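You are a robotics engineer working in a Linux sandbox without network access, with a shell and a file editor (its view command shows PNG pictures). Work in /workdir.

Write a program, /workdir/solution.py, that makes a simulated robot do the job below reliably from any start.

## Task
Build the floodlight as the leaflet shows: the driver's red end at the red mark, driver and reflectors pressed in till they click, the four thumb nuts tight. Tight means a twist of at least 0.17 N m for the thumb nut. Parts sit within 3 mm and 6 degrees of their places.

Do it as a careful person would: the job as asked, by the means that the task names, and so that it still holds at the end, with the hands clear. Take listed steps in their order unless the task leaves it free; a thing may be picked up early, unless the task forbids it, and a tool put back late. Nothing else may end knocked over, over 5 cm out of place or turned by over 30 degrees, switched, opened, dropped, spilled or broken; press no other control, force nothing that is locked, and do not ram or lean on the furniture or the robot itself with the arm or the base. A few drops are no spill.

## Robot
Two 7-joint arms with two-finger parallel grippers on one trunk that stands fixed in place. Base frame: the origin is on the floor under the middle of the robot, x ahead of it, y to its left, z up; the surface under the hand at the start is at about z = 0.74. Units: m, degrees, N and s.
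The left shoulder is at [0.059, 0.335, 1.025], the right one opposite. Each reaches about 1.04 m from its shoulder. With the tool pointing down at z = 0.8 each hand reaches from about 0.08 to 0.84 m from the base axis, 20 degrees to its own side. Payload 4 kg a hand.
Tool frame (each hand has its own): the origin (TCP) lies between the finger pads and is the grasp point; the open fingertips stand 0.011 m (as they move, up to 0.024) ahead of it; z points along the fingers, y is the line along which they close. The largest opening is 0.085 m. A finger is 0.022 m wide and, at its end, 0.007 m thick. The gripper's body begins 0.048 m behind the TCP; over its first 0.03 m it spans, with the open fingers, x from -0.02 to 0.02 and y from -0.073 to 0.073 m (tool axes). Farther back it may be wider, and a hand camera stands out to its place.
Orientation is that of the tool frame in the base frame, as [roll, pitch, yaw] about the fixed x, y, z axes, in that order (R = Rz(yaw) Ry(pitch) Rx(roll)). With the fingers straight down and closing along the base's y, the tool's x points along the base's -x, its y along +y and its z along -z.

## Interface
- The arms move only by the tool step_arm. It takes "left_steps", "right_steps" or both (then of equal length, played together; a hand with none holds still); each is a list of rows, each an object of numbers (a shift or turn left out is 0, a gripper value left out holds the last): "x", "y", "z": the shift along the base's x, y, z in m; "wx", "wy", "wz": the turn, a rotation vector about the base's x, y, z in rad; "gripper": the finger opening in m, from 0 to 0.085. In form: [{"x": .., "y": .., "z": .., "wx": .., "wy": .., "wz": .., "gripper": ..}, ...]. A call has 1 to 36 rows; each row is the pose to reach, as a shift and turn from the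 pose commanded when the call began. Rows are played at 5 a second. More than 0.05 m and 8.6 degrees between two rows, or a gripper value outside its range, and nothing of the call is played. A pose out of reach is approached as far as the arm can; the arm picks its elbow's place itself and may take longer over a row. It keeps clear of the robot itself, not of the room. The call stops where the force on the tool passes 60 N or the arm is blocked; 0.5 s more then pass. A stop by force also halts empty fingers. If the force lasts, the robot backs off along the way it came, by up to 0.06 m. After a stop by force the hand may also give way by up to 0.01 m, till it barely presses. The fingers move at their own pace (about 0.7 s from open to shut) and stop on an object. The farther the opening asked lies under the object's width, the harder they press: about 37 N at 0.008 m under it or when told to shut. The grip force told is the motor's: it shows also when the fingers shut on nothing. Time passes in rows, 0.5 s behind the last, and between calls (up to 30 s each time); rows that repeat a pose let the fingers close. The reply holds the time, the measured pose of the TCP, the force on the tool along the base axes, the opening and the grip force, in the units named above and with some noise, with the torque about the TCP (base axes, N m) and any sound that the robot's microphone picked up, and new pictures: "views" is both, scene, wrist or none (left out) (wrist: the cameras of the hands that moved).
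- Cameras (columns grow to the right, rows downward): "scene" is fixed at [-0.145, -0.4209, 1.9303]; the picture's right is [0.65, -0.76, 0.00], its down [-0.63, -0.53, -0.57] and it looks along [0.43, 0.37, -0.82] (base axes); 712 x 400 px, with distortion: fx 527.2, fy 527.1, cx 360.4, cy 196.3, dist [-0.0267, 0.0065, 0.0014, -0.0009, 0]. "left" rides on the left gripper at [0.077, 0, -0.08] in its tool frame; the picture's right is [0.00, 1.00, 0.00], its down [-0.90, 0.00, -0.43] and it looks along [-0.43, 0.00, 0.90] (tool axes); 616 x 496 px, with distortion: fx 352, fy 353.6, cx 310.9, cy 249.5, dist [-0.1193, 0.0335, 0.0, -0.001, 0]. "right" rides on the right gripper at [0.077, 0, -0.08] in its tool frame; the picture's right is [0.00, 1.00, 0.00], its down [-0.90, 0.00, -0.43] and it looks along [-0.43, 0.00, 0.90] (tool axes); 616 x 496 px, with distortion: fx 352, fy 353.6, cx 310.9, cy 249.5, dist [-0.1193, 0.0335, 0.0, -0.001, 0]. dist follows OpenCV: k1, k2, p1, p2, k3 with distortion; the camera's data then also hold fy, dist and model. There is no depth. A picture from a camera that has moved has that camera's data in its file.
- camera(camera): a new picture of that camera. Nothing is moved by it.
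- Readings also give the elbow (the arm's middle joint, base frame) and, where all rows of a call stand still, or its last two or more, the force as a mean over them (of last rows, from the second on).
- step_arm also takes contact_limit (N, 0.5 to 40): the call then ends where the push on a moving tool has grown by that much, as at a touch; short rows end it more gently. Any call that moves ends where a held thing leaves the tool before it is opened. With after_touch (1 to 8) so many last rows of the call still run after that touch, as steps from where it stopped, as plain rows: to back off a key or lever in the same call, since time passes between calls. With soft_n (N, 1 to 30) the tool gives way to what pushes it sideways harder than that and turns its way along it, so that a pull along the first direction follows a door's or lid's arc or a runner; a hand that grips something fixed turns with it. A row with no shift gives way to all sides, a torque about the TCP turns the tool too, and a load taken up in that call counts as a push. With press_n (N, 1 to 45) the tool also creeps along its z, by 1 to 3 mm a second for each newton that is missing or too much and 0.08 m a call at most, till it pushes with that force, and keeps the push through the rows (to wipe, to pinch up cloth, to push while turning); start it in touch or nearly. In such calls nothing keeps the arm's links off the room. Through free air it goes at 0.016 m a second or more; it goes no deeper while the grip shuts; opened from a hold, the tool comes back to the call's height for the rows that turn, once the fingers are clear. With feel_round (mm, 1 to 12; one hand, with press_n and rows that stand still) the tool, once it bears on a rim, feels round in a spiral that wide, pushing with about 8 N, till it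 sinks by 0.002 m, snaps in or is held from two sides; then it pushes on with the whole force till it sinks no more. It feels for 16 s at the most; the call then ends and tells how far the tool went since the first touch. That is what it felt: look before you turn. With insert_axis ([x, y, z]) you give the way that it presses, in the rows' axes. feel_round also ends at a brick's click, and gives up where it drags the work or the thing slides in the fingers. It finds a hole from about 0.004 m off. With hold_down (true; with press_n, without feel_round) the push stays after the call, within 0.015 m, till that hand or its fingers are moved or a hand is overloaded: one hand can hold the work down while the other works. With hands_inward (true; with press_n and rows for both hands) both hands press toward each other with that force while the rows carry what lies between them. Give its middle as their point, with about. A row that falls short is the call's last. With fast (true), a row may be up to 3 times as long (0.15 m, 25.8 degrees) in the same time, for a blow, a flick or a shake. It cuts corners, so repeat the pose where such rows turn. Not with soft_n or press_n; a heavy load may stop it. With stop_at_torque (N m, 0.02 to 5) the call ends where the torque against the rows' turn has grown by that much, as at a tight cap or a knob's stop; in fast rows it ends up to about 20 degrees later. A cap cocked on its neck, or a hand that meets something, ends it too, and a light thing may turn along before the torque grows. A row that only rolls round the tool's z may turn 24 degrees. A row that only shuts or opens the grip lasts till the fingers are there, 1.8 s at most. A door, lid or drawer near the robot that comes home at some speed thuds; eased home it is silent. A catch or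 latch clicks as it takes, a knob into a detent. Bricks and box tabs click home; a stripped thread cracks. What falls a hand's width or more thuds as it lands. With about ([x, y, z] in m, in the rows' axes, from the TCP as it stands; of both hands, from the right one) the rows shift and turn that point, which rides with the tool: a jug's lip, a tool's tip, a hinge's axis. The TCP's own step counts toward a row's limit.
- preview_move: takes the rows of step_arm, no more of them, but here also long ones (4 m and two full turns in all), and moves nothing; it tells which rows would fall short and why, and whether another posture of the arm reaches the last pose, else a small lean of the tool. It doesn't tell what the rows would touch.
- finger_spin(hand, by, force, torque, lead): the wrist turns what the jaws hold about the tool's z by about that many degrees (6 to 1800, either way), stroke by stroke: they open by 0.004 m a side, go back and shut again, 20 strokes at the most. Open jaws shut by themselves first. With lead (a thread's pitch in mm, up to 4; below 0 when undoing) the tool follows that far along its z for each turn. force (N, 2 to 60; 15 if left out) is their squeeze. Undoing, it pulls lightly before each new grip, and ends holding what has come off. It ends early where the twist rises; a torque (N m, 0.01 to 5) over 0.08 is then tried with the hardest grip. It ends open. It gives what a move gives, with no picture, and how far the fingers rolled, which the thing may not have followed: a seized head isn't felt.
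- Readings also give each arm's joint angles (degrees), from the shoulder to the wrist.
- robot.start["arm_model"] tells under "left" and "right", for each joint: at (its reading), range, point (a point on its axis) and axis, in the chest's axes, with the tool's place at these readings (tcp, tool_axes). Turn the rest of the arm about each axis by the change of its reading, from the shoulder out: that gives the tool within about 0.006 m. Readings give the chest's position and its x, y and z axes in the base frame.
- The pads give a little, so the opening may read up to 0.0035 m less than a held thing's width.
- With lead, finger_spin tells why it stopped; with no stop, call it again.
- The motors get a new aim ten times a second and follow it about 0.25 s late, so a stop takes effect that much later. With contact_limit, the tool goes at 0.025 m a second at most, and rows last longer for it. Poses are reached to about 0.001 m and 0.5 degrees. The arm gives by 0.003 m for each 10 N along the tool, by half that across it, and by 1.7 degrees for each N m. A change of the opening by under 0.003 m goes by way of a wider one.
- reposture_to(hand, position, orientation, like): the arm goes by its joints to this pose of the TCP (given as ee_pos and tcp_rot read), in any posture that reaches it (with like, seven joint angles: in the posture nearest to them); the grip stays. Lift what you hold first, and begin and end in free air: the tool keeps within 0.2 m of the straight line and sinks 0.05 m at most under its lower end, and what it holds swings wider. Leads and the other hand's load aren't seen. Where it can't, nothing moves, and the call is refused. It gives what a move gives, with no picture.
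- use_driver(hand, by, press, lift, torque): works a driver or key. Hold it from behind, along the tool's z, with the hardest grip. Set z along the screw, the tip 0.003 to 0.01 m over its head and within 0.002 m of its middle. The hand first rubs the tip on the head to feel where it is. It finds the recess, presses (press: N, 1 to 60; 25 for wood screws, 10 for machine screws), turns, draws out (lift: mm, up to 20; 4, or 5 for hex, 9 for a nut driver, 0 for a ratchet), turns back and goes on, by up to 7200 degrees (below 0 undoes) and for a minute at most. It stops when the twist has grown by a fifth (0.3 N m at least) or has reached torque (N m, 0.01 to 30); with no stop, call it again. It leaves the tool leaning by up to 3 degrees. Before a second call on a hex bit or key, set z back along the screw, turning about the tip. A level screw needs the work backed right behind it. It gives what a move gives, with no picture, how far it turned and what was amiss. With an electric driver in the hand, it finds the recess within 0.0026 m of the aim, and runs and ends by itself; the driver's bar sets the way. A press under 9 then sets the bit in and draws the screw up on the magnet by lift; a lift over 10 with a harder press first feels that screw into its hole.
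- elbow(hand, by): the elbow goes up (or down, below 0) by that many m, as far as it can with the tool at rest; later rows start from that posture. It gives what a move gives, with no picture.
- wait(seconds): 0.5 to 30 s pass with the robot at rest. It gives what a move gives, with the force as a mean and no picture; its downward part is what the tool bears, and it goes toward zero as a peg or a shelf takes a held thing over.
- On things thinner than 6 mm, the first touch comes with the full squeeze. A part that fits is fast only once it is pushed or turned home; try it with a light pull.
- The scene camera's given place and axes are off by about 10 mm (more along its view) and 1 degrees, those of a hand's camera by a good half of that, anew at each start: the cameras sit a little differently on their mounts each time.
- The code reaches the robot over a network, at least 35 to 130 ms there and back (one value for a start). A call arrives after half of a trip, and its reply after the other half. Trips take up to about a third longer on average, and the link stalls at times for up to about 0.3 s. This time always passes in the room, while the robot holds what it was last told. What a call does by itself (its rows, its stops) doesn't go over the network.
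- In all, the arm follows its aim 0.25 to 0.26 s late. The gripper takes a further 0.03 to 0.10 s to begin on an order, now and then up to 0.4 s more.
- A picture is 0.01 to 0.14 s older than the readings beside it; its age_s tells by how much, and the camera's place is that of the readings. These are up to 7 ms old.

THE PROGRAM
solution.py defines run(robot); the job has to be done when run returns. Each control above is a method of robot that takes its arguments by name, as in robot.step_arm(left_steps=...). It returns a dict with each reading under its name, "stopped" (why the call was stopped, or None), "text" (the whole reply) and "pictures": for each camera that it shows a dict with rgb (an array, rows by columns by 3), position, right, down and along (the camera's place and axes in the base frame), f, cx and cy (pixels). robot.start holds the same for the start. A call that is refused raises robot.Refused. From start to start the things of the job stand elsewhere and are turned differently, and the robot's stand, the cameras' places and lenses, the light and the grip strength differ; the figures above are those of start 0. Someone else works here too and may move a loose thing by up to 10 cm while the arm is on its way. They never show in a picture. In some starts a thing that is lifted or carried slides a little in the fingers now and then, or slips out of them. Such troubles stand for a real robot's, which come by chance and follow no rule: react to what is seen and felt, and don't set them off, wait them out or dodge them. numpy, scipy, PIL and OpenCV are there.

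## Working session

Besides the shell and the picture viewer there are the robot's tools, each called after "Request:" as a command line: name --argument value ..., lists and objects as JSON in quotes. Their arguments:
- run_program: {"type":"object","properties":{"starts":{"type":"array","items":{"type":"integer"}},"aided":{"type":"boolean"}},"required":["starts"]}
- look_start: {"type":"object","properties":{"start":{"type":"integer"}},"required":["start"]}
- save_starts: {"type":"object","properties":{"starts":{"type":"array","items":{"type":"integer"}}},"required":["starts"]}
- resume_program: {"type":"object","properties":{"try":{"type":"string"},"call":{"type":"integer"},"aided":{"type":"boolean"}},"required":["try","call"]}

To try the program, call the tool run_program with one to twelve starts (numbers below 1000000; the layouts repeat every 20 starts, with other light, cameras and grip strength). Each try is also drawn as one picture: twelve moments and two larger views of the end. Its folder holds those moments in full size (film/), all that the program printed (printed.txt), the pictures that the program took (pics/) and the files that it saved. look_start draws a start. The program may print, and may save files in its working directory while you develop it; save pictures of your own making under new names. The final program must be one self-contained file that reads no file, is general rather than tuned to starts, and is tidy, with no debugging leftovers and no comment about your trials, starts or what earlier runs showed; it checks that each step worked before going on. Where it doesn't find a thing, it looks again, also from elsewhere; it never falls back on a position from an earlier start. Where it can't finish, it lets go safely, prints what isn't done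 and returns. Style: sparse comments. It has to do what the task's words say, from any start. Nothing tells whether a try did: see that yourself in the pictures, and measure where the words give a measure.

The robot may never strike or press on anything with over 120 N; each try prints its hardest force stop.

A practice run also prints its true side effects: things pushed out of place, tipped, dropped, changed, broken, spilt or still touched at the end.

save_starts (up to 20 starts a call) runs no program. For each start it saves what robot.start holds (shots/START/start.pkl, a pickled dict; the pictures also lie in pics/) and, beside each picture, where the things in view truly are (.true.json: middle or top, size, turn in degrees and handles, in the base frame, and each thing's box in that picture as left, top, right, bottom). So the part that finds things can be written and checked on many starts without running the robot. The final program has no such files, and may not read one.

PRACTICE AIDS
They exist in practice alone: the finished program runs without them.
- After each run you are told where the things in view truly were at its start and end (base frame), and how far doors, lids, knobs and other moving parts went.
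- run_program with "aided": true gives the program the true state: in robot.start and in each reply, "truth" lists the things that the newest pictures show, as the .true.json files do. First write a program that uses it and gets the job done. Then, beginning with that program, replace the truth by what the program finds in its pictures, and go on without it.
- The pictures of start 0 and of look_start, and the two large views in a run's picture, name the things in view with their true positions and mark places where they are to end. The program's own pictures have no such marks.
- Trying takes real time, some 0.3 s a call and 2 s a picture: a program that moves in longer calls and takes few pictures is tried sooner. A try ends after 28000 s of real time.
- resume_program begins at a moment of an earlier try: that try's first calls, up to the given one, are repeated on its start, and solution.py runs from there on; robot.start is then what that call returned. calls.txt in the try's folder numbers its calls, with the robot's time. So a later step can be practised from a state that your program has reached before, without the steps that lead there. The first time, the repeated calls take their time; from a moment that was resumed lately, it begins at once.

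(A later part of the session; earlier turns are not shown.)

```bash
cd /workdir; sed -n 1,340p src/g_job.py
```

```text
# ---------------------------------------------------------------- the job

class Step:
    """One picture of the leaflet: the part, its seats in the housing and how it is held.

    width: what the fingers close on. tips: the fingertips' height over the part's underside.
    spare: the room beside each open finger. entry: how far over its seat the part meets its guides.
    """

    def __init__(self, shape, seats, width, tips, spare, entry, holds=((0, 0, 0),), ways=(0, 180)):
        self.shape, self.ways, self.clicks = shape, ways, shape in (DRIVER, CUP)
        self.width, self.entry, self.opening = width * MM, entry * MM, (width + 2 * spare) * MM
        self.hover = shape.edges[:, 2].max() - tips * MM + 0.004
        self.waist = np.array([0, 0, (tips * MM + shape.size[2]) / 2])
        self.seats = [at(*np.array(seat) * MM) for seat in seats]
        self.holds = [at(x * MM, y * MM, tips * MM + fingertip(self.width), yaw) @ DOWN for x, y, yaw in holds]


STEPS = [
    Step(DRIVER, [(0, CRADLE_Y, FLOOR + 0.3)], 26, 7, 4, 11, ((0, 0, 0), (0, 0, 180)), ways=(0,)),
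    Step(MODULE, [(x, y, FLOOR + 0.3) for x, y in PADS], 40, 1.5, 4, 11),
    Step(CUP, [(x, y, FLOOR + 8.3) for x, y in PADS], 42, 11.5, 4, 4),
    Step(SEAL, [(0, 0, RIM)], 18, -2, 5, 18, ((0, 61, 0), (0, 61, 180))),
    Step(COVER, [(0, 0, RIM + 5)], 14, 22, 8, 13),
    Step(NUT, [(x, y, RIM + 11) for x, y in STUDS], 25, 4, 4, 8, ways=range(0, 360, 30))]
APPROACH = 0.036
TIGHT, RUN_UP_TORQUE, FINAL_TORQUE = 0.17, 0.22, 0.3  # N m


def raised(T, height):
    return at(z=height) @ T


def leaned(tool, degrees):
    """The tool pose turned about the line along which the fingers close; above 0 the camera rises."""
    return tool @ pose(rotvec=(0, np.radians(degrees), 0))


def best_lean(in_hand):
    """The hand's lean at which a held part can be set down best, and how far from upright that leaves it."""
    for up, cost in (((0, 0, 1), 0), ((1, 0, 0), 2), ((-1, 0, 0), 2), ((0, 1, 0), 3.5), ((0, -1, 0), 3.5), ((0, 0, -1), 6)):
        x, y, z = in_hand[:3, :3] @ up
        lean = np.degrees(np.arctan2(x, -z))
        if abs(y) < 0.6 and -42 < lean < 62:
            return lean, cost
    return 0, 8


def odd_grips(step, thing):
    """Yields (cost, tool pose, opening, part pose) for grips that lean, or are off-centre, skewed or narrow."""
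    shape, hand = thing.shape, hand_points(step.width)
    level_way = 0 if shape.turns else np.arctan2(thing.pose[2, 1], thing.pose[2, 0])
    roomy = itertools.product((-40, -32, -15, 0, 15, 35, 55), (7, 4, 2, 0.5), (0, -14, 14), [0], [step.opening])
    cramped = itertools.product((-15, 0, 15), (2, 0.5, -0.5), (0, -17, 17), (0, -12, 12), [step.width + 4 * MM])
    for (lean, depth, along, skew, opening), turn in itertools.product(
            [*roomy, *cramped], np.radians(range(0, 360, 90 if shape.turns else 20))):
        frame = thing.pose @ pose(rotvec=(turn, 0, 0) if shape is DRIVER else (0, 0, turn + level_way))
        if abs(frame[2, 1]) > 0.48 or not shape.turns and (along or skew or depth < 0):
            continue
        part, slant = thing.pose if shape.turns else frame, np.arcsin(frame[2, 1])
        waist = apply(thing.pose, step.waist) + along * MM * frame[:3, 0]
        upright = at(*waist, yaw_of(frame)) @ pose(rotvec=(slant, 0, 0)) @ at(yaw=skew) @ DOWN
        for aside in (0, -4, 4, -8, 8):
            tool = leaned(upright, lean) @ at(aside * MM, 0, depth * MM - fingertip(step.width))
            if apply(tool, hand)[:, 2].min() > thing.foot + 0.6 * MM:
                end_lean, cost = best_lean(inv(tool) @ part)
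                end = leaned(DOWN, end_lean)
                drop = Thing(shape, end @ inv(tool) @ part).foot - apply(end, hand)[:, 2].min()
                cost += (1.5 / np.clip(depth, 0.4, 11 - abs(aside)) + max(0, drop + MM) / 0.008
                         + abs(along) / 10 + abs(skew) / 8 + 2 * abs(slant) + (opening < step.opening))
                yield cost, tool, opening, part


class Bench:
    """What is known of the things, and how the arms get about among them."""

    def __init__(self, robot):
        self.robot = robot
        self.left, self.right = self.arms = [Arm(robot, 'left'), Arm(robot, 'right')]
        self.arm = self.housing = self.ground = self.held = self.in_hand = None
        self.loose, self.built, self.failed_grips = [], [], []
        self.origins = {}  # where the large parts lay, to put them back there
        self.uneven = []  # the modules' pedestals and the board with rails
        self.blemishes = []  # oddments that were there from the beginning

    def things(self):
        return [self.housing, *self.loose]

    # ---- looking

    def overview(self, attempt):
        """Shots of the whole bench, from other places with each attempt."""
        shift, turn = ((0, 0), (0.07, -35), (-0.07, 35))[attempt % 3]
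        shots = []
        for arm in sorted(self.arms, key=lambda a: a is not self.arm):
            self.use(arm)
            arm.move(raised(arm.pose, max(0, TABLE + 0.3 - arm.pose[2, 3])), OPEN)
            for x, y in ((0.35, 0.2), (0.35, 0), (0.35, -0.2), (0.55, -0.2), (0.55, 0), (0.55, 0.2)):
                view = at(x, 0.07 + arm.sign * (0.23 + y + shift), TABLE + 0.33, arm.sign * (90 + turn)) @ DOWN
                arm.swing(arm.drawn_in(view, 0.025))
                shots.append(arm.shoot())
        return shots

    def survey(self):
        for arm in self.arms:
            arm.move(raised(arm.pose, max(0, TABLE + 0.32 - arm.pose[2, 3])), OPEN)
        shots = []
        for attempt in range(3):
            shots += self.overview(attempt)
            groups = [find(shots, HOUSING, 1), find(shots, MODULE, 3)]
            if all(groups):
                break
        else:
            raise Trouble('the housing or the LED modules are not to be seen')
        self.housing = groups[0][0]
        self.take_stock(shots)
        for arm in (self.right, self.left):
            own = [s for s in shots if s.arm is arm]
            for anchors in sorted(groups, key=lambda group: abs(group[0].pose[1, 3] - arm.shoulder[1])):
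                own += self.circle(arm, np.r_[np.mean([t.pose[:2, 3] for t in anchors], 0), TABLE + 0.025])
                if calibrate(arm, own, anchors):
                    break
            else:
                raise Trouble(f'the {arm.side} camera could not be calibrated')
            arm.reconcile(own)
            LOG('fine bias', arm.bias * 1000)
        self.take_stock(shots)
        self.blemishes = self.ground.oddments
        self.uneven = [copy.copy(t) for t in self.loose if t.shape is MODULE]
        self.uneven += [b for b in self.ground.boards if all(beside(b, t.middle) > 0 for t in self.uneven)]

    def circle(self, arm, middle):
        """Shots of a place from all sides."""
        self.use(arm)
        shots = []
        for wind, lean, distance in ((15, 15, 0.22), (100, -20, 0.22), (190, 0, 0.2), (280, 12, 0.22), (130, 0, 0.17)):
            shots += self.shoot_from(arm.viewpoint(middle, distance + d, wind + w, lean * k)
                                     for k in (1, 0) for d in (0, 0.04) for w in (0, 30, -15))
        return shots

    def shoot_from(self, views):
        """A shot from the first of the views that the hand can safely take, if there is one."""
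        for view in views:
            if self.arm.margin(view) > 0.012 and self.clearance(view, self.arm.gap) > 0.012:
                self.travel(view)
                return [self.arm.shoot()]
        return []

    def lacking(self, step):
        return len(step.seats) - sum(t.shape is step.shape for t in self.loose + self.built)

    def credible(self, thing):
        """Whether a small part can really lie there: print on a label or on the leaflet may look like one."""
        cell = self.ground.under(thing.middle)
        borne = thing.foot < TABLE + 0.025 or any(t.shape.large and beside(t, thing.middle) < 0.04 for t in self.things())
        return borne and self.ground.top[cell] and self.ground.to_strange[0][cell] > 0

    def take_stock(self, shots):
        self.loose = []
        for step in STEPS:
            if step.shape.large and self.lacking(step):
                self.loose += find(shots, step.shape, 1, self.things())
        self.ground = Ground(shots, self.things())
        for step in STEPS:
            if not step.shape.large and self.lacking(step):
                self.loose += find(shots, step.shape, self.lacking(step), self.things() + self.built, credible=self.credible)
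        self.ground.note_oddments(shots, self.things())
        LOG('stock', [(t.shape.name[:3], *(t.pose[:3, 3] * 1000).round().astype(int).tolist()) for t in self.things()], len(self.ground.boards))

    def look_again(self, step, attempt):
        shots, before = self.overview(attempt), self.housing.pose
        seen = find(shots, self.housing.shape, 1, near=before, radius=0.13)
        if seen and apart(seen[0].pose, before) > 0.002:
            self.housing.pose = at(*seen[0].pose[:2, 3], before[2, 3], yaw_of(before) + wrap(yaw_of(seen[0].pose) - yaw_of(before), 180))
        if not self.track_housing(shots):
            raise Trouble('the housing is not to be seen')
        self.take_stock(shots)
        if not step.shape.large:
            self.seek_fallen(step, shots)

    def suspect_places(self, step):
        """Where a fallen part may lie, likeliest first; each place is a list of points."""
        oddments = sorted(self.ground.oddments, key=lambda p: norm(p - self.housing.middle))
        new = [[p] for p in oddments if all(norm(p - old) > 0.012 for old in self.blemishes)]
        grid = np.array(list(itertools.product((-0.055, 0, 0.055), (-0.03, 0.03), [0])))
        floors = [self.housing.pose @ at(z=step.seats[0][2, 3])] + [t.pose for t in self.loose if t.shape.large]
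        return new[:2] + [apply(floors[0], grid)] + new[2:5] + [apply(T, grid) for T in floors[1:]] + [[p] for p in oddments[:3]]

    def seek_fallen(self, step, shots):
        """Looks closely at doubtful parts, and at suspect places while a part of this step is missing."""
        others = [t for t in self.things() if t.shape is not step.shape]
        doubtful = [t for t in self.loose if t.shape is step.shape
                    and likeness(best_views(shots, t, others), copy.copy(t), [t.pose], others) < 0.9]
        LOG('  doubtful', [t.pose[:3, 3] * 1000 for t in doubtful], 'oddments', np.reshape(self.ground.oddments, (-1, 3))[:, :2].round(2).tolist())
        self.loose = [t for t in self.loose if t not in doubtful]
        visited, vague = [], [(0, None)]
        for centres in [[np.r_[t.middle[:2], max(t.foot, TABLE)]] for t in doubtful] + self.suspect_places(step):
            if self.lacking(step) and (len(centres) > 1 or all(norm(centres[0] - p) > 0.02 for p in visited)):
                visited.append(centres[0])
                score, thing = self.examine(step.shape, centres)
                if score > 0.82:
                    self.loose.append(thing)
                else:
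                    vague.append((score, thing))
        score, thing = max(vague, key=lambda result: result[0])
        if self.lacking(step) and score > 0.7:
            self.loose.append(thing)

    def examine(self, shape, centres):
        """Looks at a place from all sides for a part in any pose; gives the best (likeness, thing)."""
        middle = np.mean(centres, 0) + (0, 0, 0.01)
        shots = self.circle(min(self.arms, key=lambda arm: norm(arm.shoulder - middle)), middle)
        results = [result for centre in centres for result in find_fallen(shots, shape, centre, self.things() + self.built)]
        score, thing = max((r for r in results if self.credible(r[1])), key=lambda result: result[0], default=(0, None))
        LOG('  examined', middle * 1000, [s.n for s in shots], round(score, 2), thing and (round(tilt_of(thing.pose)), thing.middle * 1000, TRUE(shots[-1], thing)))
        return score, thing

    def track_housing(self, shots, hints=()):
        """Updates where the housing stands; tells whether the shots showed it."""
        before, freedom, reaches = self.housing.pose, (2, 2, 0.15, 0.03, 0.03, 1), (2, 1.5, 1, 0.7)
        share, points = best_fit(shots, self.housing, [before, *hints], freedom, reaches, self.things())
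        if share < 0.55:
            guesses = [at(x, y) @ before for x, y in itertools.product((0, -0.003, 0.003), repeat=2)]
            share, points = best_fit(shots, self.housing, guesses, freedom, reaches, self.things())
        LOG('  housing', round(share, 2), points, twist(inv(before) @ self.housing.pose) * 1000)
        matched = share > 0.4 and points > 50
        if not matched:
            self.housing.pose = before
        for thing in self.built:
            thing.pose = self.housing.pose @ thing.seat
        return matched

    def track_held(self, shot):
        """Updates how the held part sits in the fingers."""
        share, self.held.pose = fit_in_fingers(shot, self.held.shape, self.in_hand)
        LOG('  held', shot.n, round(share, 2), twist(inv(shot.tool @ self.in_hand) @ self.held.pose) * 1000, TRUE(shot, self.held))
        if share < 0.4:
            raise Trouble(f'the {self.held.shape.name} is not seen in the fingers')
        self.in_hand = inv(shot.tool) @ self.held.pose
        if tilt_of(DOWN @ self.in_hand) > 11:
            raise Trouble(f'the {self.held.shape.name} has turned in the fingers')

    def sits(self, thing, seat, height=2.2 * MM):
        off = inv(self.housing.pose @ seat) @ thing.pose
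        turn = wrap(yaw_of(off), 360 / thing.shape.turns) if thing.shape.turns else 0
        return (norm(off[:2, 3]) < 2.5 * MM and -0.004 < off[2, 3] < height and abs(turn) < 5
                and tilt_of(off) < min(6, 0.2 / thing.shape.radius))

    # ---- moving

    def use(self, arm):
        """Makes this the working arm, with the other out of the way."""
        self.arm = self.left if arm is self.right else self.right
        if apart(self.arm.pose, self.arm.rest) > 0.02:
            self.travel(self.arm.rest)
            if abs(self.arm.joints[2]) > 40:
                self.arm.swing(self.arm.rest)
        self.arm = arm

    def clearance(self, tool, gap, ignore=()):
        points = apply(tool, hand_points(gap))
        if self.held:
            points = np.vstack([points, apply(tool @ self.in_hand, hull_points(self.held.shape))])
        nearest = [distance_to(t, points).min() for t in self.things() if t is not self.held and t not in ignore]
        return min(nearest + [self.ground.clearance(points)])

    def aloft(self, tool):
        """The tool pose lifted, if need be, till the hand and its load clear the work."""
        points = [*hand_points(0), *(apply(self.in_hand, hull_points(self.held.shape)) if self.held else ())]
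        top = max(apply(t.pose, t.shape.bulk)[..., 2].max(initial=0) for t in self.things() if t is not self.held)
        return raised(tool, max(0, top + 0.014 - apply(tool, points)[:, 2].min()))

    def travel(self, goal, gripper=None):
        """Rises clear, then goes to the goal by a way with enough room."""
        arm = self.arm
        if self.ground is None:
            return arm.move(goal, gripper)
        start, end = self.aloft(arm.pose), self.aloft(goal)
        first, last = (self.aloft(level(T) @ DOWN) if tilt_of(T @ DOWN) > 25 else T for T in (start, end))
        best = None
        for shift in (None, at(-0.08), at(-0.15, 0, 0.04), at(-0.1, 0, 0.12)):
            detour = [] if shift is None else [shift @ T for T in (first, last) if arm.margin(shift @ T) > 0.03]
            poses = arm.path([start, first, *detour, last, end, goal], 0.03)
            room = min(min(self.clearance(T, arm.gap, self.things()), arm.margin(T) + 0.01)
                       for T in poses if T[2, 3] > min(start[2, 3], end[2, 3]) - MM)
            if best is None or room > best[0] + 0.003:
                best = room, poses
            if room > 0.015:
                break
        LOG('  tight way', round(best[0], 3)) if best[0] < 0.008 else None
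        arm.follow(best[1], gripper)

    # ---- choosing

    def strain(self, arm, tool, gap, ignore):
        """How awkward a working pose is; infinite if out of reach."""
        margin = min(arm.margin(tool), arm.margin(raised(tool, 0.08)))
        if margin < 0.006:
            return np.inf
        room, wind = self.clearance(tool, gap, ignore), arm.wind(tool)
        return (2 * max(0, 1 - margin / 0.05) + max(0, abs(wind - 165) + tilt_of(tool @ DOWN) / 2 - 135) / 15
                + max(0, arm.bend(tool) - 100) / 4 + abs(wind - 120) / 400 + 3 * max(0, 1 - room / 0.012) ** 2)

    def risk(self, thing, tool, opening):
        """A cost for little room on the way to a grip, and for resembling grips that did not work."""
        room = min(self.clearance(tool @ at(z=-back), opening, [thing]) for back in (0, 0.012, 0.024, APPROACH))
        failures = sum(np.exp(-(apart(tool, T) / 0.008) ** 2) * (tool[:3, 1] @ T[:3, 1]) ** 8 for T in self.failed_grips)
        return np.interp(room / MM, (-40, -0.2, 0.7, 1.5), (100, 9, 1.5, 0)) + 5 * failures

    def pick_option(self, arm, step, thing, hold):
        if thing.overturned:
            return np.inf, 0
        tools = {turn: thing.pose @ at(yaw=turn) @ hold for turn in np.arange(0, 360, 360 / (thing.shape.turns or 48))}
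        return min((self.strain(arm, T, step.opening, [thing]) + self.risk(thing, T, step.opening), turn)
                   for turn, T in tools.items())

    def place_option(self, arm, step, seat, hold):
        return min((self.strain(arm, self.housing.pose @ seat @ at(yaw=way) @ hold, step.opening, self.things()), way)
                   for way in step.ways)

    def choose(self, step, seat, things, arms):
        """The easiest (cost, arm, thing, turn, hold) to pick one of the things and, if given, reach the seat."""
        options = []
        for arm, hold in itertools.product(arms, step.holds):
            placing = 0 if seat is None else self.place_option(arm, step, seat, hold)[0]
            for thing in things:
                picking, turn = self.pick_option(arm, step, thing, hold)
                options.append((picking + placing, arm, thing, turn, hold))
        return min(options, key=lambda option: option[0])

    def assign(self, step, seat, things):
        """Gives (cost, arm, thing, seat) for the next pick; no seat if the thing is to be passed to the other hand."""
        cost, arm, thing, _, _ = self.choose(step, seat, things, self.arms)
        LOG(step.shape.name, arm.side, round(cost, 2), CALLS(self))
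        if cost == np.inf or (cost > 4 and not step.shape.large):
            placing = min(self.place_option(a, step, seat, hold)[0] for a in self.arms for hold in step.holds)
            picking, helper, nearer, _, _ = self.choose(step, None, things, self.arms)
            if placing == np.inf:
                raise Trouble(f'the seat of the {step.shape.name} is out of reach')
            if picking + placing < cost - 4:
```

```bash
cd /workdir; sed -n 341,660p src/g_job.py
```

```text
                LOG('  relay by', helper.side, round(picking, 2))
                return picking, helper, nearer, None
        return cost, arm, thing, seat

    def awkward_grip(self, step, thing):
        """The easiest (cost, arm, tool pose, opening, part pose) to grip a part that is overturned or hemmed in."""
        best = (np.inf,)
        for cost, tool, opening, part in sorted(odd_grips(step, thing), key=lambda grip: grip[0]):
            if cost > best[0]:
                break
            cost += self.risk(thing, tool, opening)
            if cost < best[0]:
                options = [(cost + self.strain(arm, tool, opening, [thing]), arm, tool, opening, part) for arm in self.arms]
                best = min(best, *options, key=lambda option: option[0])
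        return best


class Builder(Bench):
    """Works through the leaflet."""

    # ---- picking and setting down

    def fetch(self, step, seat, things):
        """Grips one of the things with a hand that can take it to the seat, laying it ready first if need be."""
        things = [t for t in things if beside(self.housing, t.middle) < 0] or things
        for _ in range(7):
            cost, arm, thing, bound_for = self.assign(step, seat, things)
            if cost < np.inf:
                self.use(arm)
                self.look_closely(step, thing, self.plan_grip(step, bound_for, thing))
                hold = self.plan_grip(step, bound_for, thing)
                cost = self.pick_option(arm, step, thing, hold)[0]
            other_cost, *grip = self.awkward_grip(step, thing) if cost > 7 and not step.shape.large else [np.inf]
            if other_cost + 5 < cost:
                LOG('  turning', grip[0].side, round(other_cost, 2), 'lean', round(tilt_of(grip[1] @ DOWN)), best_lean(inv(grip[1]) @ grip[3]), 'waist', apply(inv(grip[1]) @ grip[3], step.waist) * 1000, 'open', round(grip[2], 3), 'room', round(self.clearance(grip[1], grip[2], [thing]), 4))
                things = [self.lay_ready(step, seat, thing, *grip)]
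            elif cost < np.inf:
                self.grasp(step, thing, thing.pose @ hold, step.opening, step.hover)
                if bound_for is seat:
                    return
                self.set_aside(step, seat)
                things = [thing]
            else:
                raise Trouble(f'the {step.shape.name} is out of reach')
        raise Trouble(f'the {step.shape.name} could not be laid ready')

    def plan_grip(self, step, seat, thing):
        cost, _, _, turn, hold = self.choose(step, seat, [thing], [self.arm])
        if cost == np.inf:
            raise Trouble(f'the {self.arm.side} hand does not reach the {thing.shape.name}')
        thing.pose = thing.pose @ at(yaw=turn)
        LOG('  grasp cost', round(cost, 2), 'wind', round(self.arm.wind(thing.pose @ hold)), 'room', round(self.clearance(thing.pose @ hold, step.opening, [thing]), 3))
        return hold

    def look_closely(self, step, thing, hold):
        """Measures the thing from above its grip and from beside that."""
        over = raised(self.aloft(level(thing.pose) @ hold), 0.25 * thing.shape.radius)
        self.travel(over, step.opening + 0.004)
        shots = [self.arm.shoot()]
        shots += self.shoot_from(raised(over, 0.02) @ at(x, y) for x, y in ((-0.06, 0), (0, 0.06), (0, -0.06), (0.04, 0)))
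        others = [t for t in self.things() + self.built if t is not thing]
        guesses = [thing.pose] + [T for seen in find(shots[-1:], thing.shape, 1, others, thing.pose) for T in leanings(seen.pose, 12)]
        share, points = best_fit(shots, thing, guesses, (4, 4, 4, 8, 8, 4), (2, 1.5, 1, 1, 0.7), others)
        if thing.shape.large:
            share, points = polish(shots, thing, others)
        LOG('  seen', round(share, 2), points, thing.pose[:3, 3] * 1000, round(yaw_of(thing.pose), 1), 'tilt', round(tilt_of(thing.pose), 1), TRUE(shots[-1], thing))
        if share < 0.5 or points < 30:
            raise Trouble(f'the {thing.shape.name} is no longer where it was')
        if tilt_of(thing.pose) < 0.06 / thing.shape.radius:
            thing.pose = level(thing.pose)

    def grasp(self, step, thing, goal, opening, hover):
        arm, before = self.arm, goal @ at(z=-hover)
        self.travel(self.aloft(goal @ at(z=-APPROACH)), opening)
        if arm.play(arm.path([goal @ at(z=-APPROACH), before], 0.008), contact_limit=7):
            self.failed_grips.append(goal)
            raise Trouble(f'the hand met something over the {thing.shape.name}')
        arm.settle(before, 0.6 * MM)
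        seen = Thing(thing.shape, None)
        share, _ = best_fit([arm.shoot()], seen, [thing.pose], (2, 2, 2, 2, 2, 1), (2, 1.5, 1, 0.7))
        LOG('  before', round(share, 2), twist(inv(thing.pose) @ seen.pose) * 1000)
        if share < 0.35 or apart(seen.pose, thing.pose) > 0.0035:
            raise Trouble(f'the {thing.shape.name} is no longer between the fingers')
        self.failed_grips.append(goal)
        if arm.feel(goal, 5, 2 * MM):
            if norm(arm.pose[:3, 3] - goal[:3, 3]) > 0.003:
                raise Trouble(f'the fingers met something beside the {thing.shape.name}')
            goal = arm.pose @ at(z=-MM - fingertip(step.width) + fingertip(opening))
        arm.settle(goal, 0.4 * MM)
        if thing.shape.large:
            self.origins.setdefault(thing.shape, thing.pose)
        self.held, self.in_hand, arm.clicked = thing, inv(arm.pose) @ thing.pose, False
        arm.grip(step.width - 0.012)
        LOG('  gap', arm.gap, arm.squeeze, arm.force)
        if not -0.005 < arm.gap - step.width < 0.003:
            self.held = None
            raise Trouble(f'the fingers did not close on the {thing.shape.name}')
        self.failed_grips.pop()

    def lay_ready(self, step, seat, thing, arm, tool, opening, where):
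        """Takes a part into the open; a quarter turn is a grip leaning one way, let go leaning the other."""
        thing.pose = where
        self.use(arm)
        self.grasp(step, thing, tool, opening, APPROACH)
        self.set_aside(step, seat)
        self.loose.remove(thing)
        score, thing = self.examine(step.shape, [np.r_[thing.middle[:2], TABLE + 0.003]])
        if score < 0.7:
            raise Trouble(f'the {step.shape.name} is not where it was set down')
        self.loose.append(thing)
        return thing

    def set_aside(self, step, seat):
        if not self.lift(0.02):
            raise Trouble(f'the {step.shape.name} does not come free')
        self.set_down(step, seat)

    def lift(self, height):
        """Draws the held part up with a light pull; tells whether it came."""
        return not self.arm.feel(raised(self.arm.pose, height), 7, 1.5 * MM)

    def set_down(self, step, seat):
        """Puts the held part on the nearest free spot from which a hand can take it to the seat."""
        arm, thing = self.arm, self.held
        spots = self.ground.free_spots(thing.shape.radius, [t for t in self.things() + self.uneven if t is not thing])
        options = [(3, self.origins[thing.shape])] if thing.shape in self.origins else []
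        lean, _ = best_lean(self.in_hand)
        for spot in sorted(spots, key=lambda p: norm(p - arm.pose[:3, 3])):
            if arm.margin(at(*spot) @ step.holds[0]) < 0.02:
                continue
            for wind in (120, 60, 180, 240) if thing.shape.turns or abs(lean) > 20 else (120,):
                there = Thing(thing.shape, leaned(arm.facing(*spot, wind), lean) @ self.in_hand)
                there.pose = at(*(spot - there.middle)[:2], TABLE + 0.006 - there.foot) @ there.pose
                cost = self.strain(arm, there.pose @ inv(self.in_hand), step.opening, ())
                later = Thing(thing.shape, at(*spot[:2], TABLE + 0.006, yaw_of(there.pose)))
                options.append((cost + self.choose(step, seat, [later], self.arms)[0], there.pose))
            if min(cost for cost, _ in options) < 1.5 or sum(cost < np.inf for cost, _ in options) > 40:
                break
        cost, thing.pose = min(options, key=lambda option: option[0], default=(np.inf, thing.pose))
        if cost == np.inf:
            raise Trouble(f'there is no free spot for the {thing.shape.name}')
        goal = thing.pose @ inv(self.in_hand)
        LOG('  set down', round(cost, 2), thing.pose[:3, 3] * 1000)
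        self.travel(self.aloft(goal))
        if not arm.feel(raised(goal, 0.025), 5, 0.008):
            arm.feel(raised(goal, -0.04), 4, 2 * MM)
        thing.pose = arm.pose @ self.in_hand
        self.let_go(0.016)

    def let_go(self, wider=0.009):
        arm = self.arm
        if arm.holding:
            arm.grip(arm.gap + wider)
        self.held = None
        arm.move(raised(arm.pose, 0.02), step=0.006)
        arm.move(self.aloft(raised(arm.pose, 0.04)), step=0.015)

    # ---- fitting

    def line_up(self, step, seat, aside):
        """Brings the held part just over its seat and lowers it till it touches."""
        arm = self.arm
        self.track_held(arm.shoot())
        self.travel(self.aloft(raised(self.housing.pose @ seat @ inv(self.in_hand), 0.05)))
        for height in (0.012, 0.003, 0.003):
            shot = arm.shoot()
            self.track_held(shot)
            if not self.track_housing([shot]) and height > 0.01:
                raise Trouble('the housing is no longer where it was')
            goal = self.housing.pose @ seat @ inv(self.in_hand) @ at(aside)
            arm.settle(raised(goal, step.entry + height), 0.08 * height)
        arm.feel(raised(goal, -0.002), 4)

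    def press_home(self, step, seat):
        """Presses the held part in, feeling round if it catches; tells whether it went home."""
        arm, force = self.arm, 13 if step.clicks else 5
        for more, options in ((0, {}), (5, {'feel_round': 3})):
            arm.press(force + more, **options)
            shot, home = arm.shoot(), step.clicks and arm.clicked
            if not home:
                self.track_held(shot)
            dragged = shot.tool @ self.in_hand @ inv(seat)
            self.track_housing([shot], [at(*dragged[:2, 3], self.housing.pose[2, 3], yaw_of(dragged))] if options else [])
            LOG('  pressed', more, twist(inv(self.housing.pose @ seat) @ shot.tool @ self.in_hand) * 1000, arm.force, arm.clicked)
            home = home or (not step.clicks and self.sits(self.held, seat, 0.003))
            if home:
                break
        arm.press(1)
        return home or (step.clicks and arm.clicked)

    def start_thread(self):
        """Turns the held nut a little on its stud; a light pull tells whether the thread took."""
        self.arm.press(3)
        self.arm.turn(30, 4, press_n=3)
        self.arm.press(1)
        took = self.arm.feel(raised(self.arm.pose, 0.006), 4, 0.5 * MM)
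        LOG('  thread', took)
        return took

    def tighten(self, step, seat):
        """Runs the held nut down its stud, then gives it a firm last turn."""
        arm, nut, self.held = self.arm, self.held, None
        for spins in range(10):
            snug = arm.spin(1800, RUN_UP_TORQUE)
            shot = arm.shoot()
            self.track_housing([shot])
            home = self.housing.pose @ seat
            home = home @ at(yaw=yaw_of(arm.pose) - yaw_of(home))
            share, _ = best_fit([shot], nut, [raised(home, h * MM) for h in (0, 3, 6)], (0.5, 2, 3, 1, 1, 1), (2, 1.5, 1, 0.7))
            LOG('  spun', snug, round(share, 2), twist(inv(home) @ nut.pose) * 1000, twist(inv(home @ step.holds[0]) @ arm.pose) * 1000, TRUE(shot, nut))
            if share < 0.4:
                raise Trouble('the thumb nut is not on its stud')
            arm.settle(raised(home @ step.holds[0], MM), 0.3 * MM)
            if (snug or spins > 2) and arm.turn_firmly(FINAL_TORQUE) > TIGHT + 0.01:
                return
        raise Trouble('the thumb nut does not get tight')

    def install(self, step, seat, things):
        self.fetch(step, seat, things)
        thing = self.held
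        for aside in (0, 0, 0, None) if step.shape.turns else (0, -2.5 * MM, 2.5 * MM, None):
            if not self.lift(0.02):
                if self.sits(thing, seat, step.entry + 0.003):
                    break
                raise Trouble(f'the {thing.shape.name} does not come free')
            if aside is None:
                raise Trouble(f'the {thing.shape.name} does not go into its seat')
            way = seat @ at(yaw=self.place_option(self.arm, step, seat, inv(self.in_hand))[1])
            self.line_up(step, way, aside)
            if self.start_thread() if step.shape is NUT else self.press_home(step, way):
                break
        if step.shape is NUT:
            self.tighten(step, seat)
        return thing

    def inspect(self, thing, seat):
        """Looks whether the part that was just let go sits where it should."""
        shots, here = [self.arm.shoot()], self.arm.pose
        for x, y in ((-0.05, 0), (0, 0.05), (0, -0.05), (None, None)):
            self.track_housing(shots)
            share, points = best_fit(shots, thing, [self.housing.pose @ seat], (2, 2, 2, 2, 2, 2), (2, 1.5, 1, 0.7), self.things())
            LOG('  seated', round(share, 2), points, twist(inv(self.housing.pose @ seat) @ thing.pose) * 1000, TRUE(shots[-1], thing))
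            if share > 0.55 and points > 25 and self.sits(thing, seat):
                return
            if x is not None:
                shots += self.shoot_from([raised(here, 0.02) @ at(x, y)])
        raise Trouble(f'the {thing.shape.name} is not seen in its seat')

    def free_hand(self, step, seat):
        """After a mishap: sets down what the hand still holds and takes it clear."""
        self.arm.wait()
        if self.held and self.arm.holding and not self.arm.clicked and self.lift(0.025):
            return self.set_down(step, seat)
        self.let_go()

    def fit(self, step, seat):
        """Builds one part in; after each mishap it looks the bench over and starts afresh."""
        installed = False
        for attempt in range(12):
            try:
                if attempt:
                    self.free_hand(step, seat)
                    self.look_again(step, attempt - 1)
                things = [t for t in self.loose if t.shape is step.shape]
                if not things:
                    raise Trouble(f'no {step.shape.name} is to be seen')
                thing = min(things, key=lambda t: apart(t.pose, self.housing.pose @ seat))
                latched = step.clicks and apart(thing.pose, self.housing.pose @ seat) < 0.005
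                if not (installed and (latched or self.sits(thing, seat))):
                    installed = False
                    thing, installed = self.install(step, seat, things), True
                    self.let_go()
                    self.inspect(thing, seat)
                break
            except (Trouble, self.robot.Refused) as trouble:
                print(f'Looking again: {trouble}.')
                installed = installed or bool(self.held and self.arm.clicked)
        else:
            raise Trouble(f'the {step.shape.name} could not be fitted')
        thing.seat = level(inv(self.housing.pose) @ thing.pose)
        thing.seat[2, 3] = seat[2, 3]
        self.loose.remove(thing)
        self.built.append(thing)
        self.housing.shape = joined(self.housing.shape, thing.shape, thing.seat)

    def open_seats(self):
        return [(step, seat) for step in STEPS for seat in step.seats
                if not any(t.shape is step.shape and apart(t.seat, seat) < 0.01 for t in self.built)]

    def build(self):
        self.survey()
        for step, seat in self.open_seats():
            if step.shape is CUP:
                module = min((t for t in self.built if t.shape is MODULE), key=lambda t: apart(t.seat, seat))
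                seat = at(*module.seat[:2, 3], seat[2, 3])
            self.fit(step, seat)

    def withdraw(self):
        """Lowers what is still held onto whatever is under it and takes the hand away."""
        if self.held:
            self.arm.feel(raised(self.arm.pose, TABLE - self.arm.pose[2, 3]), 3, 2 * MM)
        if self.arm and self.ground:
            self.let_go()
            self.travel(self.arm.rest, OPEN)


def run(robot):
    builder = Builder(robot)
    for stage in (builder.build, builder.withdraw):
        try:
            stage()
        except (Trouble, robot.Refused) as trouble:
            print(f'Stopped: {trouble}.')
    missing = [step.shape.name for step, _ in builder.open_seats()]
    print('Not done: ' + ', '.join(missing) + '.' if missing else 'The floodlight is built.')
```

```bash
cd /workdir; cat src/e_arm.py src/z_log.py; cat tmp/m2.py tmp/m7.py tmp/ed.py
```

```text
# ---------------------------------------------------------------- arms

class Trouble(Exception):
    """A step did not work out."""


class Arm:
    def __init__(self, robot, side):
        self.robot, self.side, self.sign = robot, side, 1 if side == 'left' else -1
        model = robot.start['arm_model'][side]
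        points = np.array(model['point'])
        self.upper, self.fore = upper, fore = norm(points[3] - points[1]), norm(points[5] - points[3])
        self.shoulder = points[1] + robot.start['chest position']
        self.hand_length = norm(points[5] - model['tcp'])
        self.far, self.near = np.sqrt(upper ** 2 + fore ** 2 + 2 * upper * fore * np.cos(np.radians(model['range'][3])))
        self.clicked, self.asked_gap, self.bias = False, OPEN, np.zeros(6)
        self.read(robot.start)
        self.mount = inv(self.pose) @ camera_pose(robot.start['pictures'][side])
        self.mount_error = np.eye(4)
        self.balance = colour_balance(robot.start['pictures'][side]['rgb'])
        self.rest = self.facing(self.shoulder[0] + 0.26, self.shoulder[1] + 0.26 * self.sign, TABLE + 0.32, 60)

    def read(self, reply):
        def get(name):
            return reply[f'{self.side}_{name}']
        turn = Rotation.from_rotvec(self.bias[3:]) * Rotation.from_euler('xyz', get('tcp_rot'), degrees=True)
        self.pose = pose(self.bias[:3] + get('ee_pos'), turn.as_rotvec())
        self.gap, self.squeeze, self.moment = get('finger_gap'), get('gripper_force'), np.array(get('moment'))
        LOG(setattr(self, 'force', np.array(get('ft_force'))))
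        self.clicked |= bool(re.search(r'heard:.*(snap|click)', reply['text']))
        self.joints = get('joint angles')
        return reply

    def reconcile(self, shots):
        """Takes out the small constant offset between the readings and the camera's data."""
        gaps = np.array([twist(inv(shot.reading) @ shot.tool) for shot in shots])
        model = np.vstack([np.c_[shot.reading[:3, :3].T, np.eye(3)] for shot in shots])
        shift, turn = (np.linalg.lstsq(model, gap.ravel(), rcond=0.15)[0] for gap in (gaps[:, :3], gaps[:, 3:]))
        self.bias, self.mount = np.r_[shift[:3], turn[:3]], pose(shift[3:], turn[3:]) @ self.mount
        self.wait()

    @property
    def holding(self):
        return self.squeeze > 5 and self.gap > self.asked_gap + 0.002

    def wrist(self, T):
        return T[:3, 3] - self.hand_length * T[:3, 2] - self.shoulder

    def margin(self, T):
        """How far inside the arm's reach, and in front of the trunk, this tool pose lies."""
        wrist = self.wrist(T)
        return min(norm(wrist) - self.near, self.far - norm(wrist), wrist[0] - 0.1)

    def bend(self, T):
        """The angle between forearm and fingers, with the elbow up."""
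        wrist = self.wrist(T)
        d = norm(wrist)
        rise = np.arcsin(wrist[2] / d) - np.arccos((self.fore ** 2 + d ** 2 - self.upper ** 2) / (2 * self.fore * d))
        return np.degrees(np.arccos(np.r_[unit(wrist[:2]) * np.cos(rise), np.sin(rise)] @ T[:3, 2]))

    def drawn_in(self, T, margin):
        """The tool pose, moved toward the shoulder if it lies too near the end of the reach."""
        wrist = self.wrist(T)
        excess = norm(wrist[:2]) - np.sqrt((self.far - margin) ** 2 - wrist[2] ** 2)
        return at(*unit(wrist[:2]) * -max(0, excess)) @ T

    def bearing(self, T):
        x, y, _ = self.wrist(T)
        return np.degrees(np.arctan2(y, x))

    def wind(self, T):
        """How far the wrist is wound up from facing away from the shoulder; 180 is mid-range."""
        return 175 + wrap(self.sign * (yaw_of(T) - self.bearing(T)) - 175)

    def facing(self, x, y, z, wind):
        return at(x, y, z, self.bearing(at(x, y)) + self.sign * wind) @ DOWN

    def path(self, goals, step):
        """Poses on the way through the goals, turning the way round that the wrist allows."""
        start, poses = self.pose, []
        wound = 180 - self.joints[6]
        wound += wrap(self.wind(start) - wound)
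        for goal in goals:
            turn, swing = wrap(yaw_of(goal) - yaw_of(start)), self.bearing(goal) - self.bearing(start)
            if abs(turn) > 12 or apart(start, goal) > 0.08:
                turn = self.sign * (self.wind(goal) - wound) + swing
            wound += self.sign * (turn - swing)
            lean0, lean1 = (rotvec(at(yaw=-yaw_of(T)) @ T @ DOWN) for T in (start, goal))
            shift = goal[:3, 3] - start[:3, 3]
            count = int(max(norm(shift * (1, 1, 1.7)) / step, np.hypot(turn, np.degrees(norm(lean1 - lean0))) / 7.5)) + 1
            for u in np.arange(1, count + 1) / count:
                T = at(*(start[:3, 3] + u * shift), yaw_of(start) + u * turn)
                T = T @ pose(rotvec=lean0 + u * (lean1 - lean0)) @ DOWN
                wrist = self.wrist(T)
                lack = np.sqrt(max(0, (self.near + 0.02) ** 2 - wrist[2] ** 2)) - norm(wrist[:2])
                T[:2, 3] += unit(wrist[:2]) * np.clip(lack, 0, 0.5 * min(u, 1 - u) * norm(shift[:2]))
                poses.append(self.drawn_in(T, 0.005))
            start = goal
        return poses

    def play(self, poses, gripper=None, **options):
        """Runs through the poses; tells whether the arm was stopped."""
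        origin, carrying = self.pose, self.holding and gripper is None
        for first in range(0, len(poses), 36):
            part = poses[first:first + 36]
            moves = [np.r_[T[:3, 3] - origin[:3, 3], rotvec(T @ inv(origin))].tolist() for T in part]
            rows = [dict(zip(('x', 'y', 'z', 'wx', 'wy', 'wz'), move)) for move in moves]
            if gripper is not None:
                rows[0]['gripper'] = self.asked_gap = float(np.clip(gripper, 0, OPEN))
            reply = self.read(self.robot.step_arm(**{f'{self.side}_steps': rows}, **options))
            slipped = 'left the tool' in (reply['stopped'] or '')
            if carrying and (slipped or not self.holding):
                raise Trouble(f'the {self.side} hand lost its part')
            if slipped:  # the late report of a loss that is known already
                return self.play(poses[first:], gripper, **options)
            if reply['stopped']:
                return True
            if 'out of reach' in reply['text']:
                raise Trouble(f'the {self.side} arm fell short of a pose')
            origin = part[-1]
        return False

    def follow(self, poses, gripper=None):
        if self.play(poses + poses[-1:] * 2, gripper):
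            raise Trouble(f'the {self.side} arm was stopped on its way')

    def move(self, goal, gripper=None, step=0.04):
        self.follow(self.path([goal], step), gripper)

    def swing(self, goal):
        """Goes through free air by the joints, into the plain posture with the elbow up."""
        like = [-self.sign * self.bearing(goal), 20, 0, 90, 0, 70, 180 - self.wind(goal)]
        angles = Rotation.from_matrix(goal[:3, :3]).as_euler('xyz', degrees=True)
        try:
            self.read(self.robot.reposture_to(hand=self.side, position=goal[:3, 3].tolist(), orientation=angles.tolist(), like=like))
        except self.robot.Refused:
            LOG('  refused swing')
            self.move(goal)

    def settle(self, goal, within):
        """Works off the joints' friction till the tool stands at the goal."""
        for tries in range(7):
            miss, slack = twist(inv(self.pose) @ goal), within * (1 + tries / 4)
            if norm(miss[:2]) < slack and abs(miss[2]) < 2 * slack and norm(miss[3:]) < 20 * slack:
                return
            miss *= 0.65 if tries else 1
            self.move(self.pose @ pose(miss[:3], miss[3:]), step=0.015)

    def feel(self, goal, limit, step=1.5 * MM):
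        """Goes toward the goal till the push has grown by the limit; tells whether it touched."""
        poses = self.path([goal], step)
        return self.play(poses + poses[-1:], contact_limit=limit)

    def press(self, force, **options):
        """Pushes along the fingers till the tool sinks no more."""
        for _ in range(3):
            height = self.pose[2, 3]
            self.play([self.pose] * 6, press_n=force, **options)
            if options or height - self.pose[2, 3] < 2 * MM:
                break

    def turn(self, degrees, rows, **options):
        """Turns clockwise about the fingers' axis."""
        self.play([self.pose @ at(yaw=degrees * (k + 1) / rows) for k in range(rows)], **options)

    def grip(self, gap):
        self.play([self.pose] * 3, gap)

    def wait(self):
        self.read(self.robot.wait(seconds=1))

    def spin(self, degrees, torque):
        """Screws on what is between the fingers; tells whether the torque was met."""
        reply = self.read(self.robot.finger_spin(hand=self.side, by=degrees, torque=torque, lead=1))
        return 'twist' in (reply['stopped'] or '')

    def turn_firmly(self, torque):
        """Turns on in short steps with the hardest grip, up to the torque; gives the twist reached."""
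        self.grip(0)
        twists = []
        for _ in range(10):
            self.turn(3, 3)
            twists.append(-self.moment @ self.pose[:3, 2])
            if len(twists) > 2 and np.mean(twists[-3:]) > torque:
                break
        LOG('  twists', np.round(twists, 2).tolist(), self.squeeze)
        return np.convolve(twists, (0.5, 0.5), 'valid').max()

    def shoot(self):
        return Shot(self.robot.camera(camera=self.side)['pictures'][self.side], self)

    def viewpoint(self, point, distance, wind, lean=0.0):
        """The tool pose that points the camera at the point."""
        T = at(yaw=self.bearing(at(*point)) + self.sign * wind) @ pose(rotvec=(0, -np.radians(lean), 0)) @ DOWN
        T[:3, 3] = point - apply(T @ self.mount, (0, -0.12 * distance, distance))
        return T




import pickle as _pk
_N = [0]
_shoot = Arm.shoot
def _logged_shoot(self, tag='s'):
    o = self.robot.camera(camera=self.side)
    d = dict(o['pictures'][self.side]); d['truth'] = o.get('truth'); d['read'] = {self.side + '_finger_gap': self.gap}
    d['side'] = self.side; d['mount'] = self.mount; d['err'] = self.mount_error
    _N[0] += 1
    e = dict(d); e['rgb'] = cv2.imencode('.png', d['rgb'])[1]
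    _pk.dump(e, open(f'v{_N[0]:03d}_{self.side}.pkl', 'wb'))
    s = Shot(d, self); s.n = _N[0]; s.truth = d['truth']
    return s
Arm.shoot = _logged_shoot
np.set_printoptions(suppress=True, linewidth=170, precision=1)
_LOGF = open('log.txt', 'w')
_print = print
def LOG(*a):
    if a[0] is not None: _print(*a, file=_LOGF, flush=True)
def print(*a, **k):
    _print(*a, **k)
    if not k: LOG(*a)
def EXTRA(reply):
    if not reply: return ''
    return [l for l in reply['text'].split('\n') if not l.startswith(('t:', 'left_', 'right_', 'chest')) and 'joints allow' not in l]
_NAMES = {'housing': 'floodlight housing', 'LED module': 'led module', 'seal frame': 'seal frame', 'cover': 'glazed cover', 'driver': 'led driver', 'reflector': 'reflector cup', 'thumb nut': 'thumb nut'}
def TRUE(shot, thing):
    T = [t for t in shot.truth or [] if t['name'] == _NAMES[thing.shape.name]]
    if not T: return ''
    t = min(T, key=lambda t: norm(t['centre'][:2] - thing.pose[:2, 3]))
    return 'true err', (apply(thing.pose, (0, 0, t['size'][2] / 2)) - t['centre']) * 1000, t['yaw'], t['tilt'], t['foot_top_z']
class _Counted:
    def __init__(s, r): s._r = r; s.start = r.start; s.Refused = r.Refused; s.n = 0; s.f = open('calls_full.txt', 'w')
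    def __getattr__(s, k):
        def call(**kw):
            o = getattr(s._r, k)(**kw); s.n += 1
            if k != 'camera':
                h = kw.get('hand') or ('left' if 'left_steps' in kw else 'right')
                print(s.n, o['t'], k, h, {a: (len(b) if a.endswith('steps') else b) for a, b in kw.items()}, *[o[h + '_' + x] for x in ('ee_pos', 'tcp_rot', 'ft_force', 'moment', 'finger_gap', 'gripper_force', 'joint angles')], o['stopped'], EXTRA(o), file=s.f, flush=True)
                if (o['stopped'] and 'as was asked' not in o['stopped']) or 'reach' in o['text'] or 'heard' in o['text']: LOG('  !!', s.n, o['stopped'], EXTRA(o))
                if k == 'finger_spin' and 'fingers rolled' not in o: LOG('KEYS', list(o))
            return o
        return call
_STATE = None
def CALLS(b):
    import base64, zlib
    names = {id(v): k for k, v in globals().items() if isinstance(v, Shape)}
    pack = lambda L: [(names[id(t.shape)], t.pose) for t in L]
    st = dict(arms=[(a.mount, a.mount_error) for a in b.arms], balance=[a.balance for a in b.arms], bias=[a.bias for a in b.arms], H=b.housing.pose, loose=pack(b.loose), built=[(names[id(t.shape)], t.seat) for t in b.built],
              boards=pack(b.ground.boards), uneven=pack(b.uneven), blemishes=b.blemishes,
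              ground={k: np.array(v).astype(np.float16) for k, v in b.ground.__dict__.items() if k != 'boards'})
    open(f'state{b.robot.n}.txt', 'w').write(base64.b64encode(zlib.compress(_pk.dumps(st))).decode())
    return f'call {b.robot.n}'
def _restore(b):
    import base64, zlib
    st = _pk.loads(zlib.decompress(base64.b64decode(_STATE)))
    unpack = lambda k: [Thing(globals()[n], p) for n, p in st.get(k, [])]
    for a, (m, e) in zip(b.arms, st['arms']): a.mount, a.mount_error = m, e
    for a, w in zip(b.arms, st.get('balance', [])): a.balance = w
    for a, w in zip(b.arms, st.get('bias', [])): a.bias = w; a.read(b.robot.start)
    b.housing = Thing(HOUSING, st['H']); b.loose = unpack('loose'); b.uneven = unpack('uneven'); b.blemishes = st.get('blemishes', [])
    for n, seat in st['built']:
        t = Thing(globals()[n], st['H'] @ seat); t.seat = seat; b.built.append(t); b.housing.shape = joined(b.housing.shape, t.shape, seat)
    b.ground = Ground.__new__(Ground); b.ground.__dict__ = {k: v.astype(float) for k, v in st['ground'].items()}
    b.ground.boards = unpack('boards'); b.ground.top = b.ground.top > 0
_run = run
def run(robot):
    r = _Counted(robot)
    if _STATE:
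        Builder.survey = _restore
        r.n = _BASE
        r.start = dict(r.start, pictures={s: r.camera(camera=s)['pictures'][s] for s in ('left', 'right')})
    _run(r)
import sys; sys.path.insert(0,'/workdir/tmp')
from m1 import *
import os,re
def states(d): return sorted(glob.glob(f'/workdir/runs/{d}/state*.txt'),key=lambda f:int(re.findall(r'\d+',f)[-1]))
def load(d,sel,state=None):
    state=state or states(d)[0]; start=int(d.split('start')[1])%20
    b=bench(state,start); st=pickle.loads(zlib.decompress(base64.b64decode(open(state).read())))
    S,arms=load_run(d,sel)
    for side,(m,e) in zip(('left','right'),st['arms']):
        if side in arms: arms[side].mount_error=e
    return b,S
def mosaic(S,z=TABLE+.004,cell=.002):
    size=tuple(int(s*Ground.CELL/cell) for s in Ground.SIZE); out=np.zeros((*size,3),np.float32); best=np.full(size,9.)
    xy=np.moveaxis(np.indices(size),0,-1)*cell+Ground.CORNER
    for s in S:
        p,v=s.plan(Ground.CORNER,cell,size,z); d=norm(xy-s.pose[:2,3],axis=-1); v&=d<best; out[v]=p[v]; best[v]=d[v]
    return out.clip(0,255).astype(np.uint8)[::-1,::-1,::-1]
if __name__=='__main__':
    ims=[]
    for d in sys.argv[1:]:
        b,S=load(d,range(1,13)); b.ground=Ground(S,[t for t in b.things() if t.shape.large]); b.ground.note_oddments(S,b.things())
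        im=cv2.resize(draw(b,2),None,fx=.55,fy=.55,interpolation=cv2.INTER_AREA); cv2.putText(im,d[-2:],(4,20),0,.6,(255,255,255),1); ims+=[im]
    sheet(ims,4)
from m2 import *
D=[d.split('/')[-1] for d in sorted(glob.glob('/workdir/runs/02[248]_*'))][int(sys.argv[1])::2]
for d in D:
    if not states(d): continue
    b,S=load(d,range(1,13)); b.ground=Ground(S,[t for t in b.things() if t.shape.large])
    print(d,'spots',len(b.ground.free_spots(.03,b.things())))
    for st in STEPS:
      for seat in st.seats:
        T=[t for t in b.loose if t.shape is st.shape]; t0=time.time()
        cost,arm,t,bf=b.assign(st,seat,T); t1=time.time()
        if cost>3 or bf is None:
            b.arm=arm; hold=b.plan_grip(st,bf,t); tool=t.pose@hold; P=apply(tool,hand_points(st.opening))
            near=min(((distance_to(o,P).min(),o.shape.name) for o in b.things() if o is not t))
            bo=b.ground.boards; g1=b.ground.clearance(P); b.ground.boards=[]; g2=b.ground.clearance(P); b.ground.boards=bo
            aw=b.awkward_grip(st,t) if not st.shape.large else (0,0,DOWN); t2=time.time()
            print(d[-2:],st.shape.name,arm.side,round(cost,1),'relay' if bf is None else '',t.pose[:3,3]*1000,round(tilt_of(t.pose)),'near',round(near[0]*1000,1),near[1],'ground',round(g1*1000,1),'strange',round(g2*1000,1),'awk',round(aw[0],1),round(tilt_of(aw[2]@DOWN)),'t',round(t1-t0,1),round(t2-t1,1),flush=True)
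        b.loose.remove(t)
def sub(f,a,b):
    f='/workdir/src/'+f
    s=open(f).read(); assert s.count(a)==1,(f,a,s.count(a)); open(f,'w').write(s.replace(a,b))
def between(f,a,b,new):
    f='/workdir/src/'+f
    s=open(f).read(); i=s.index(a); j=s.index(b,i+1); open(f,'w').write(s[:i]+new+s[j:])
```

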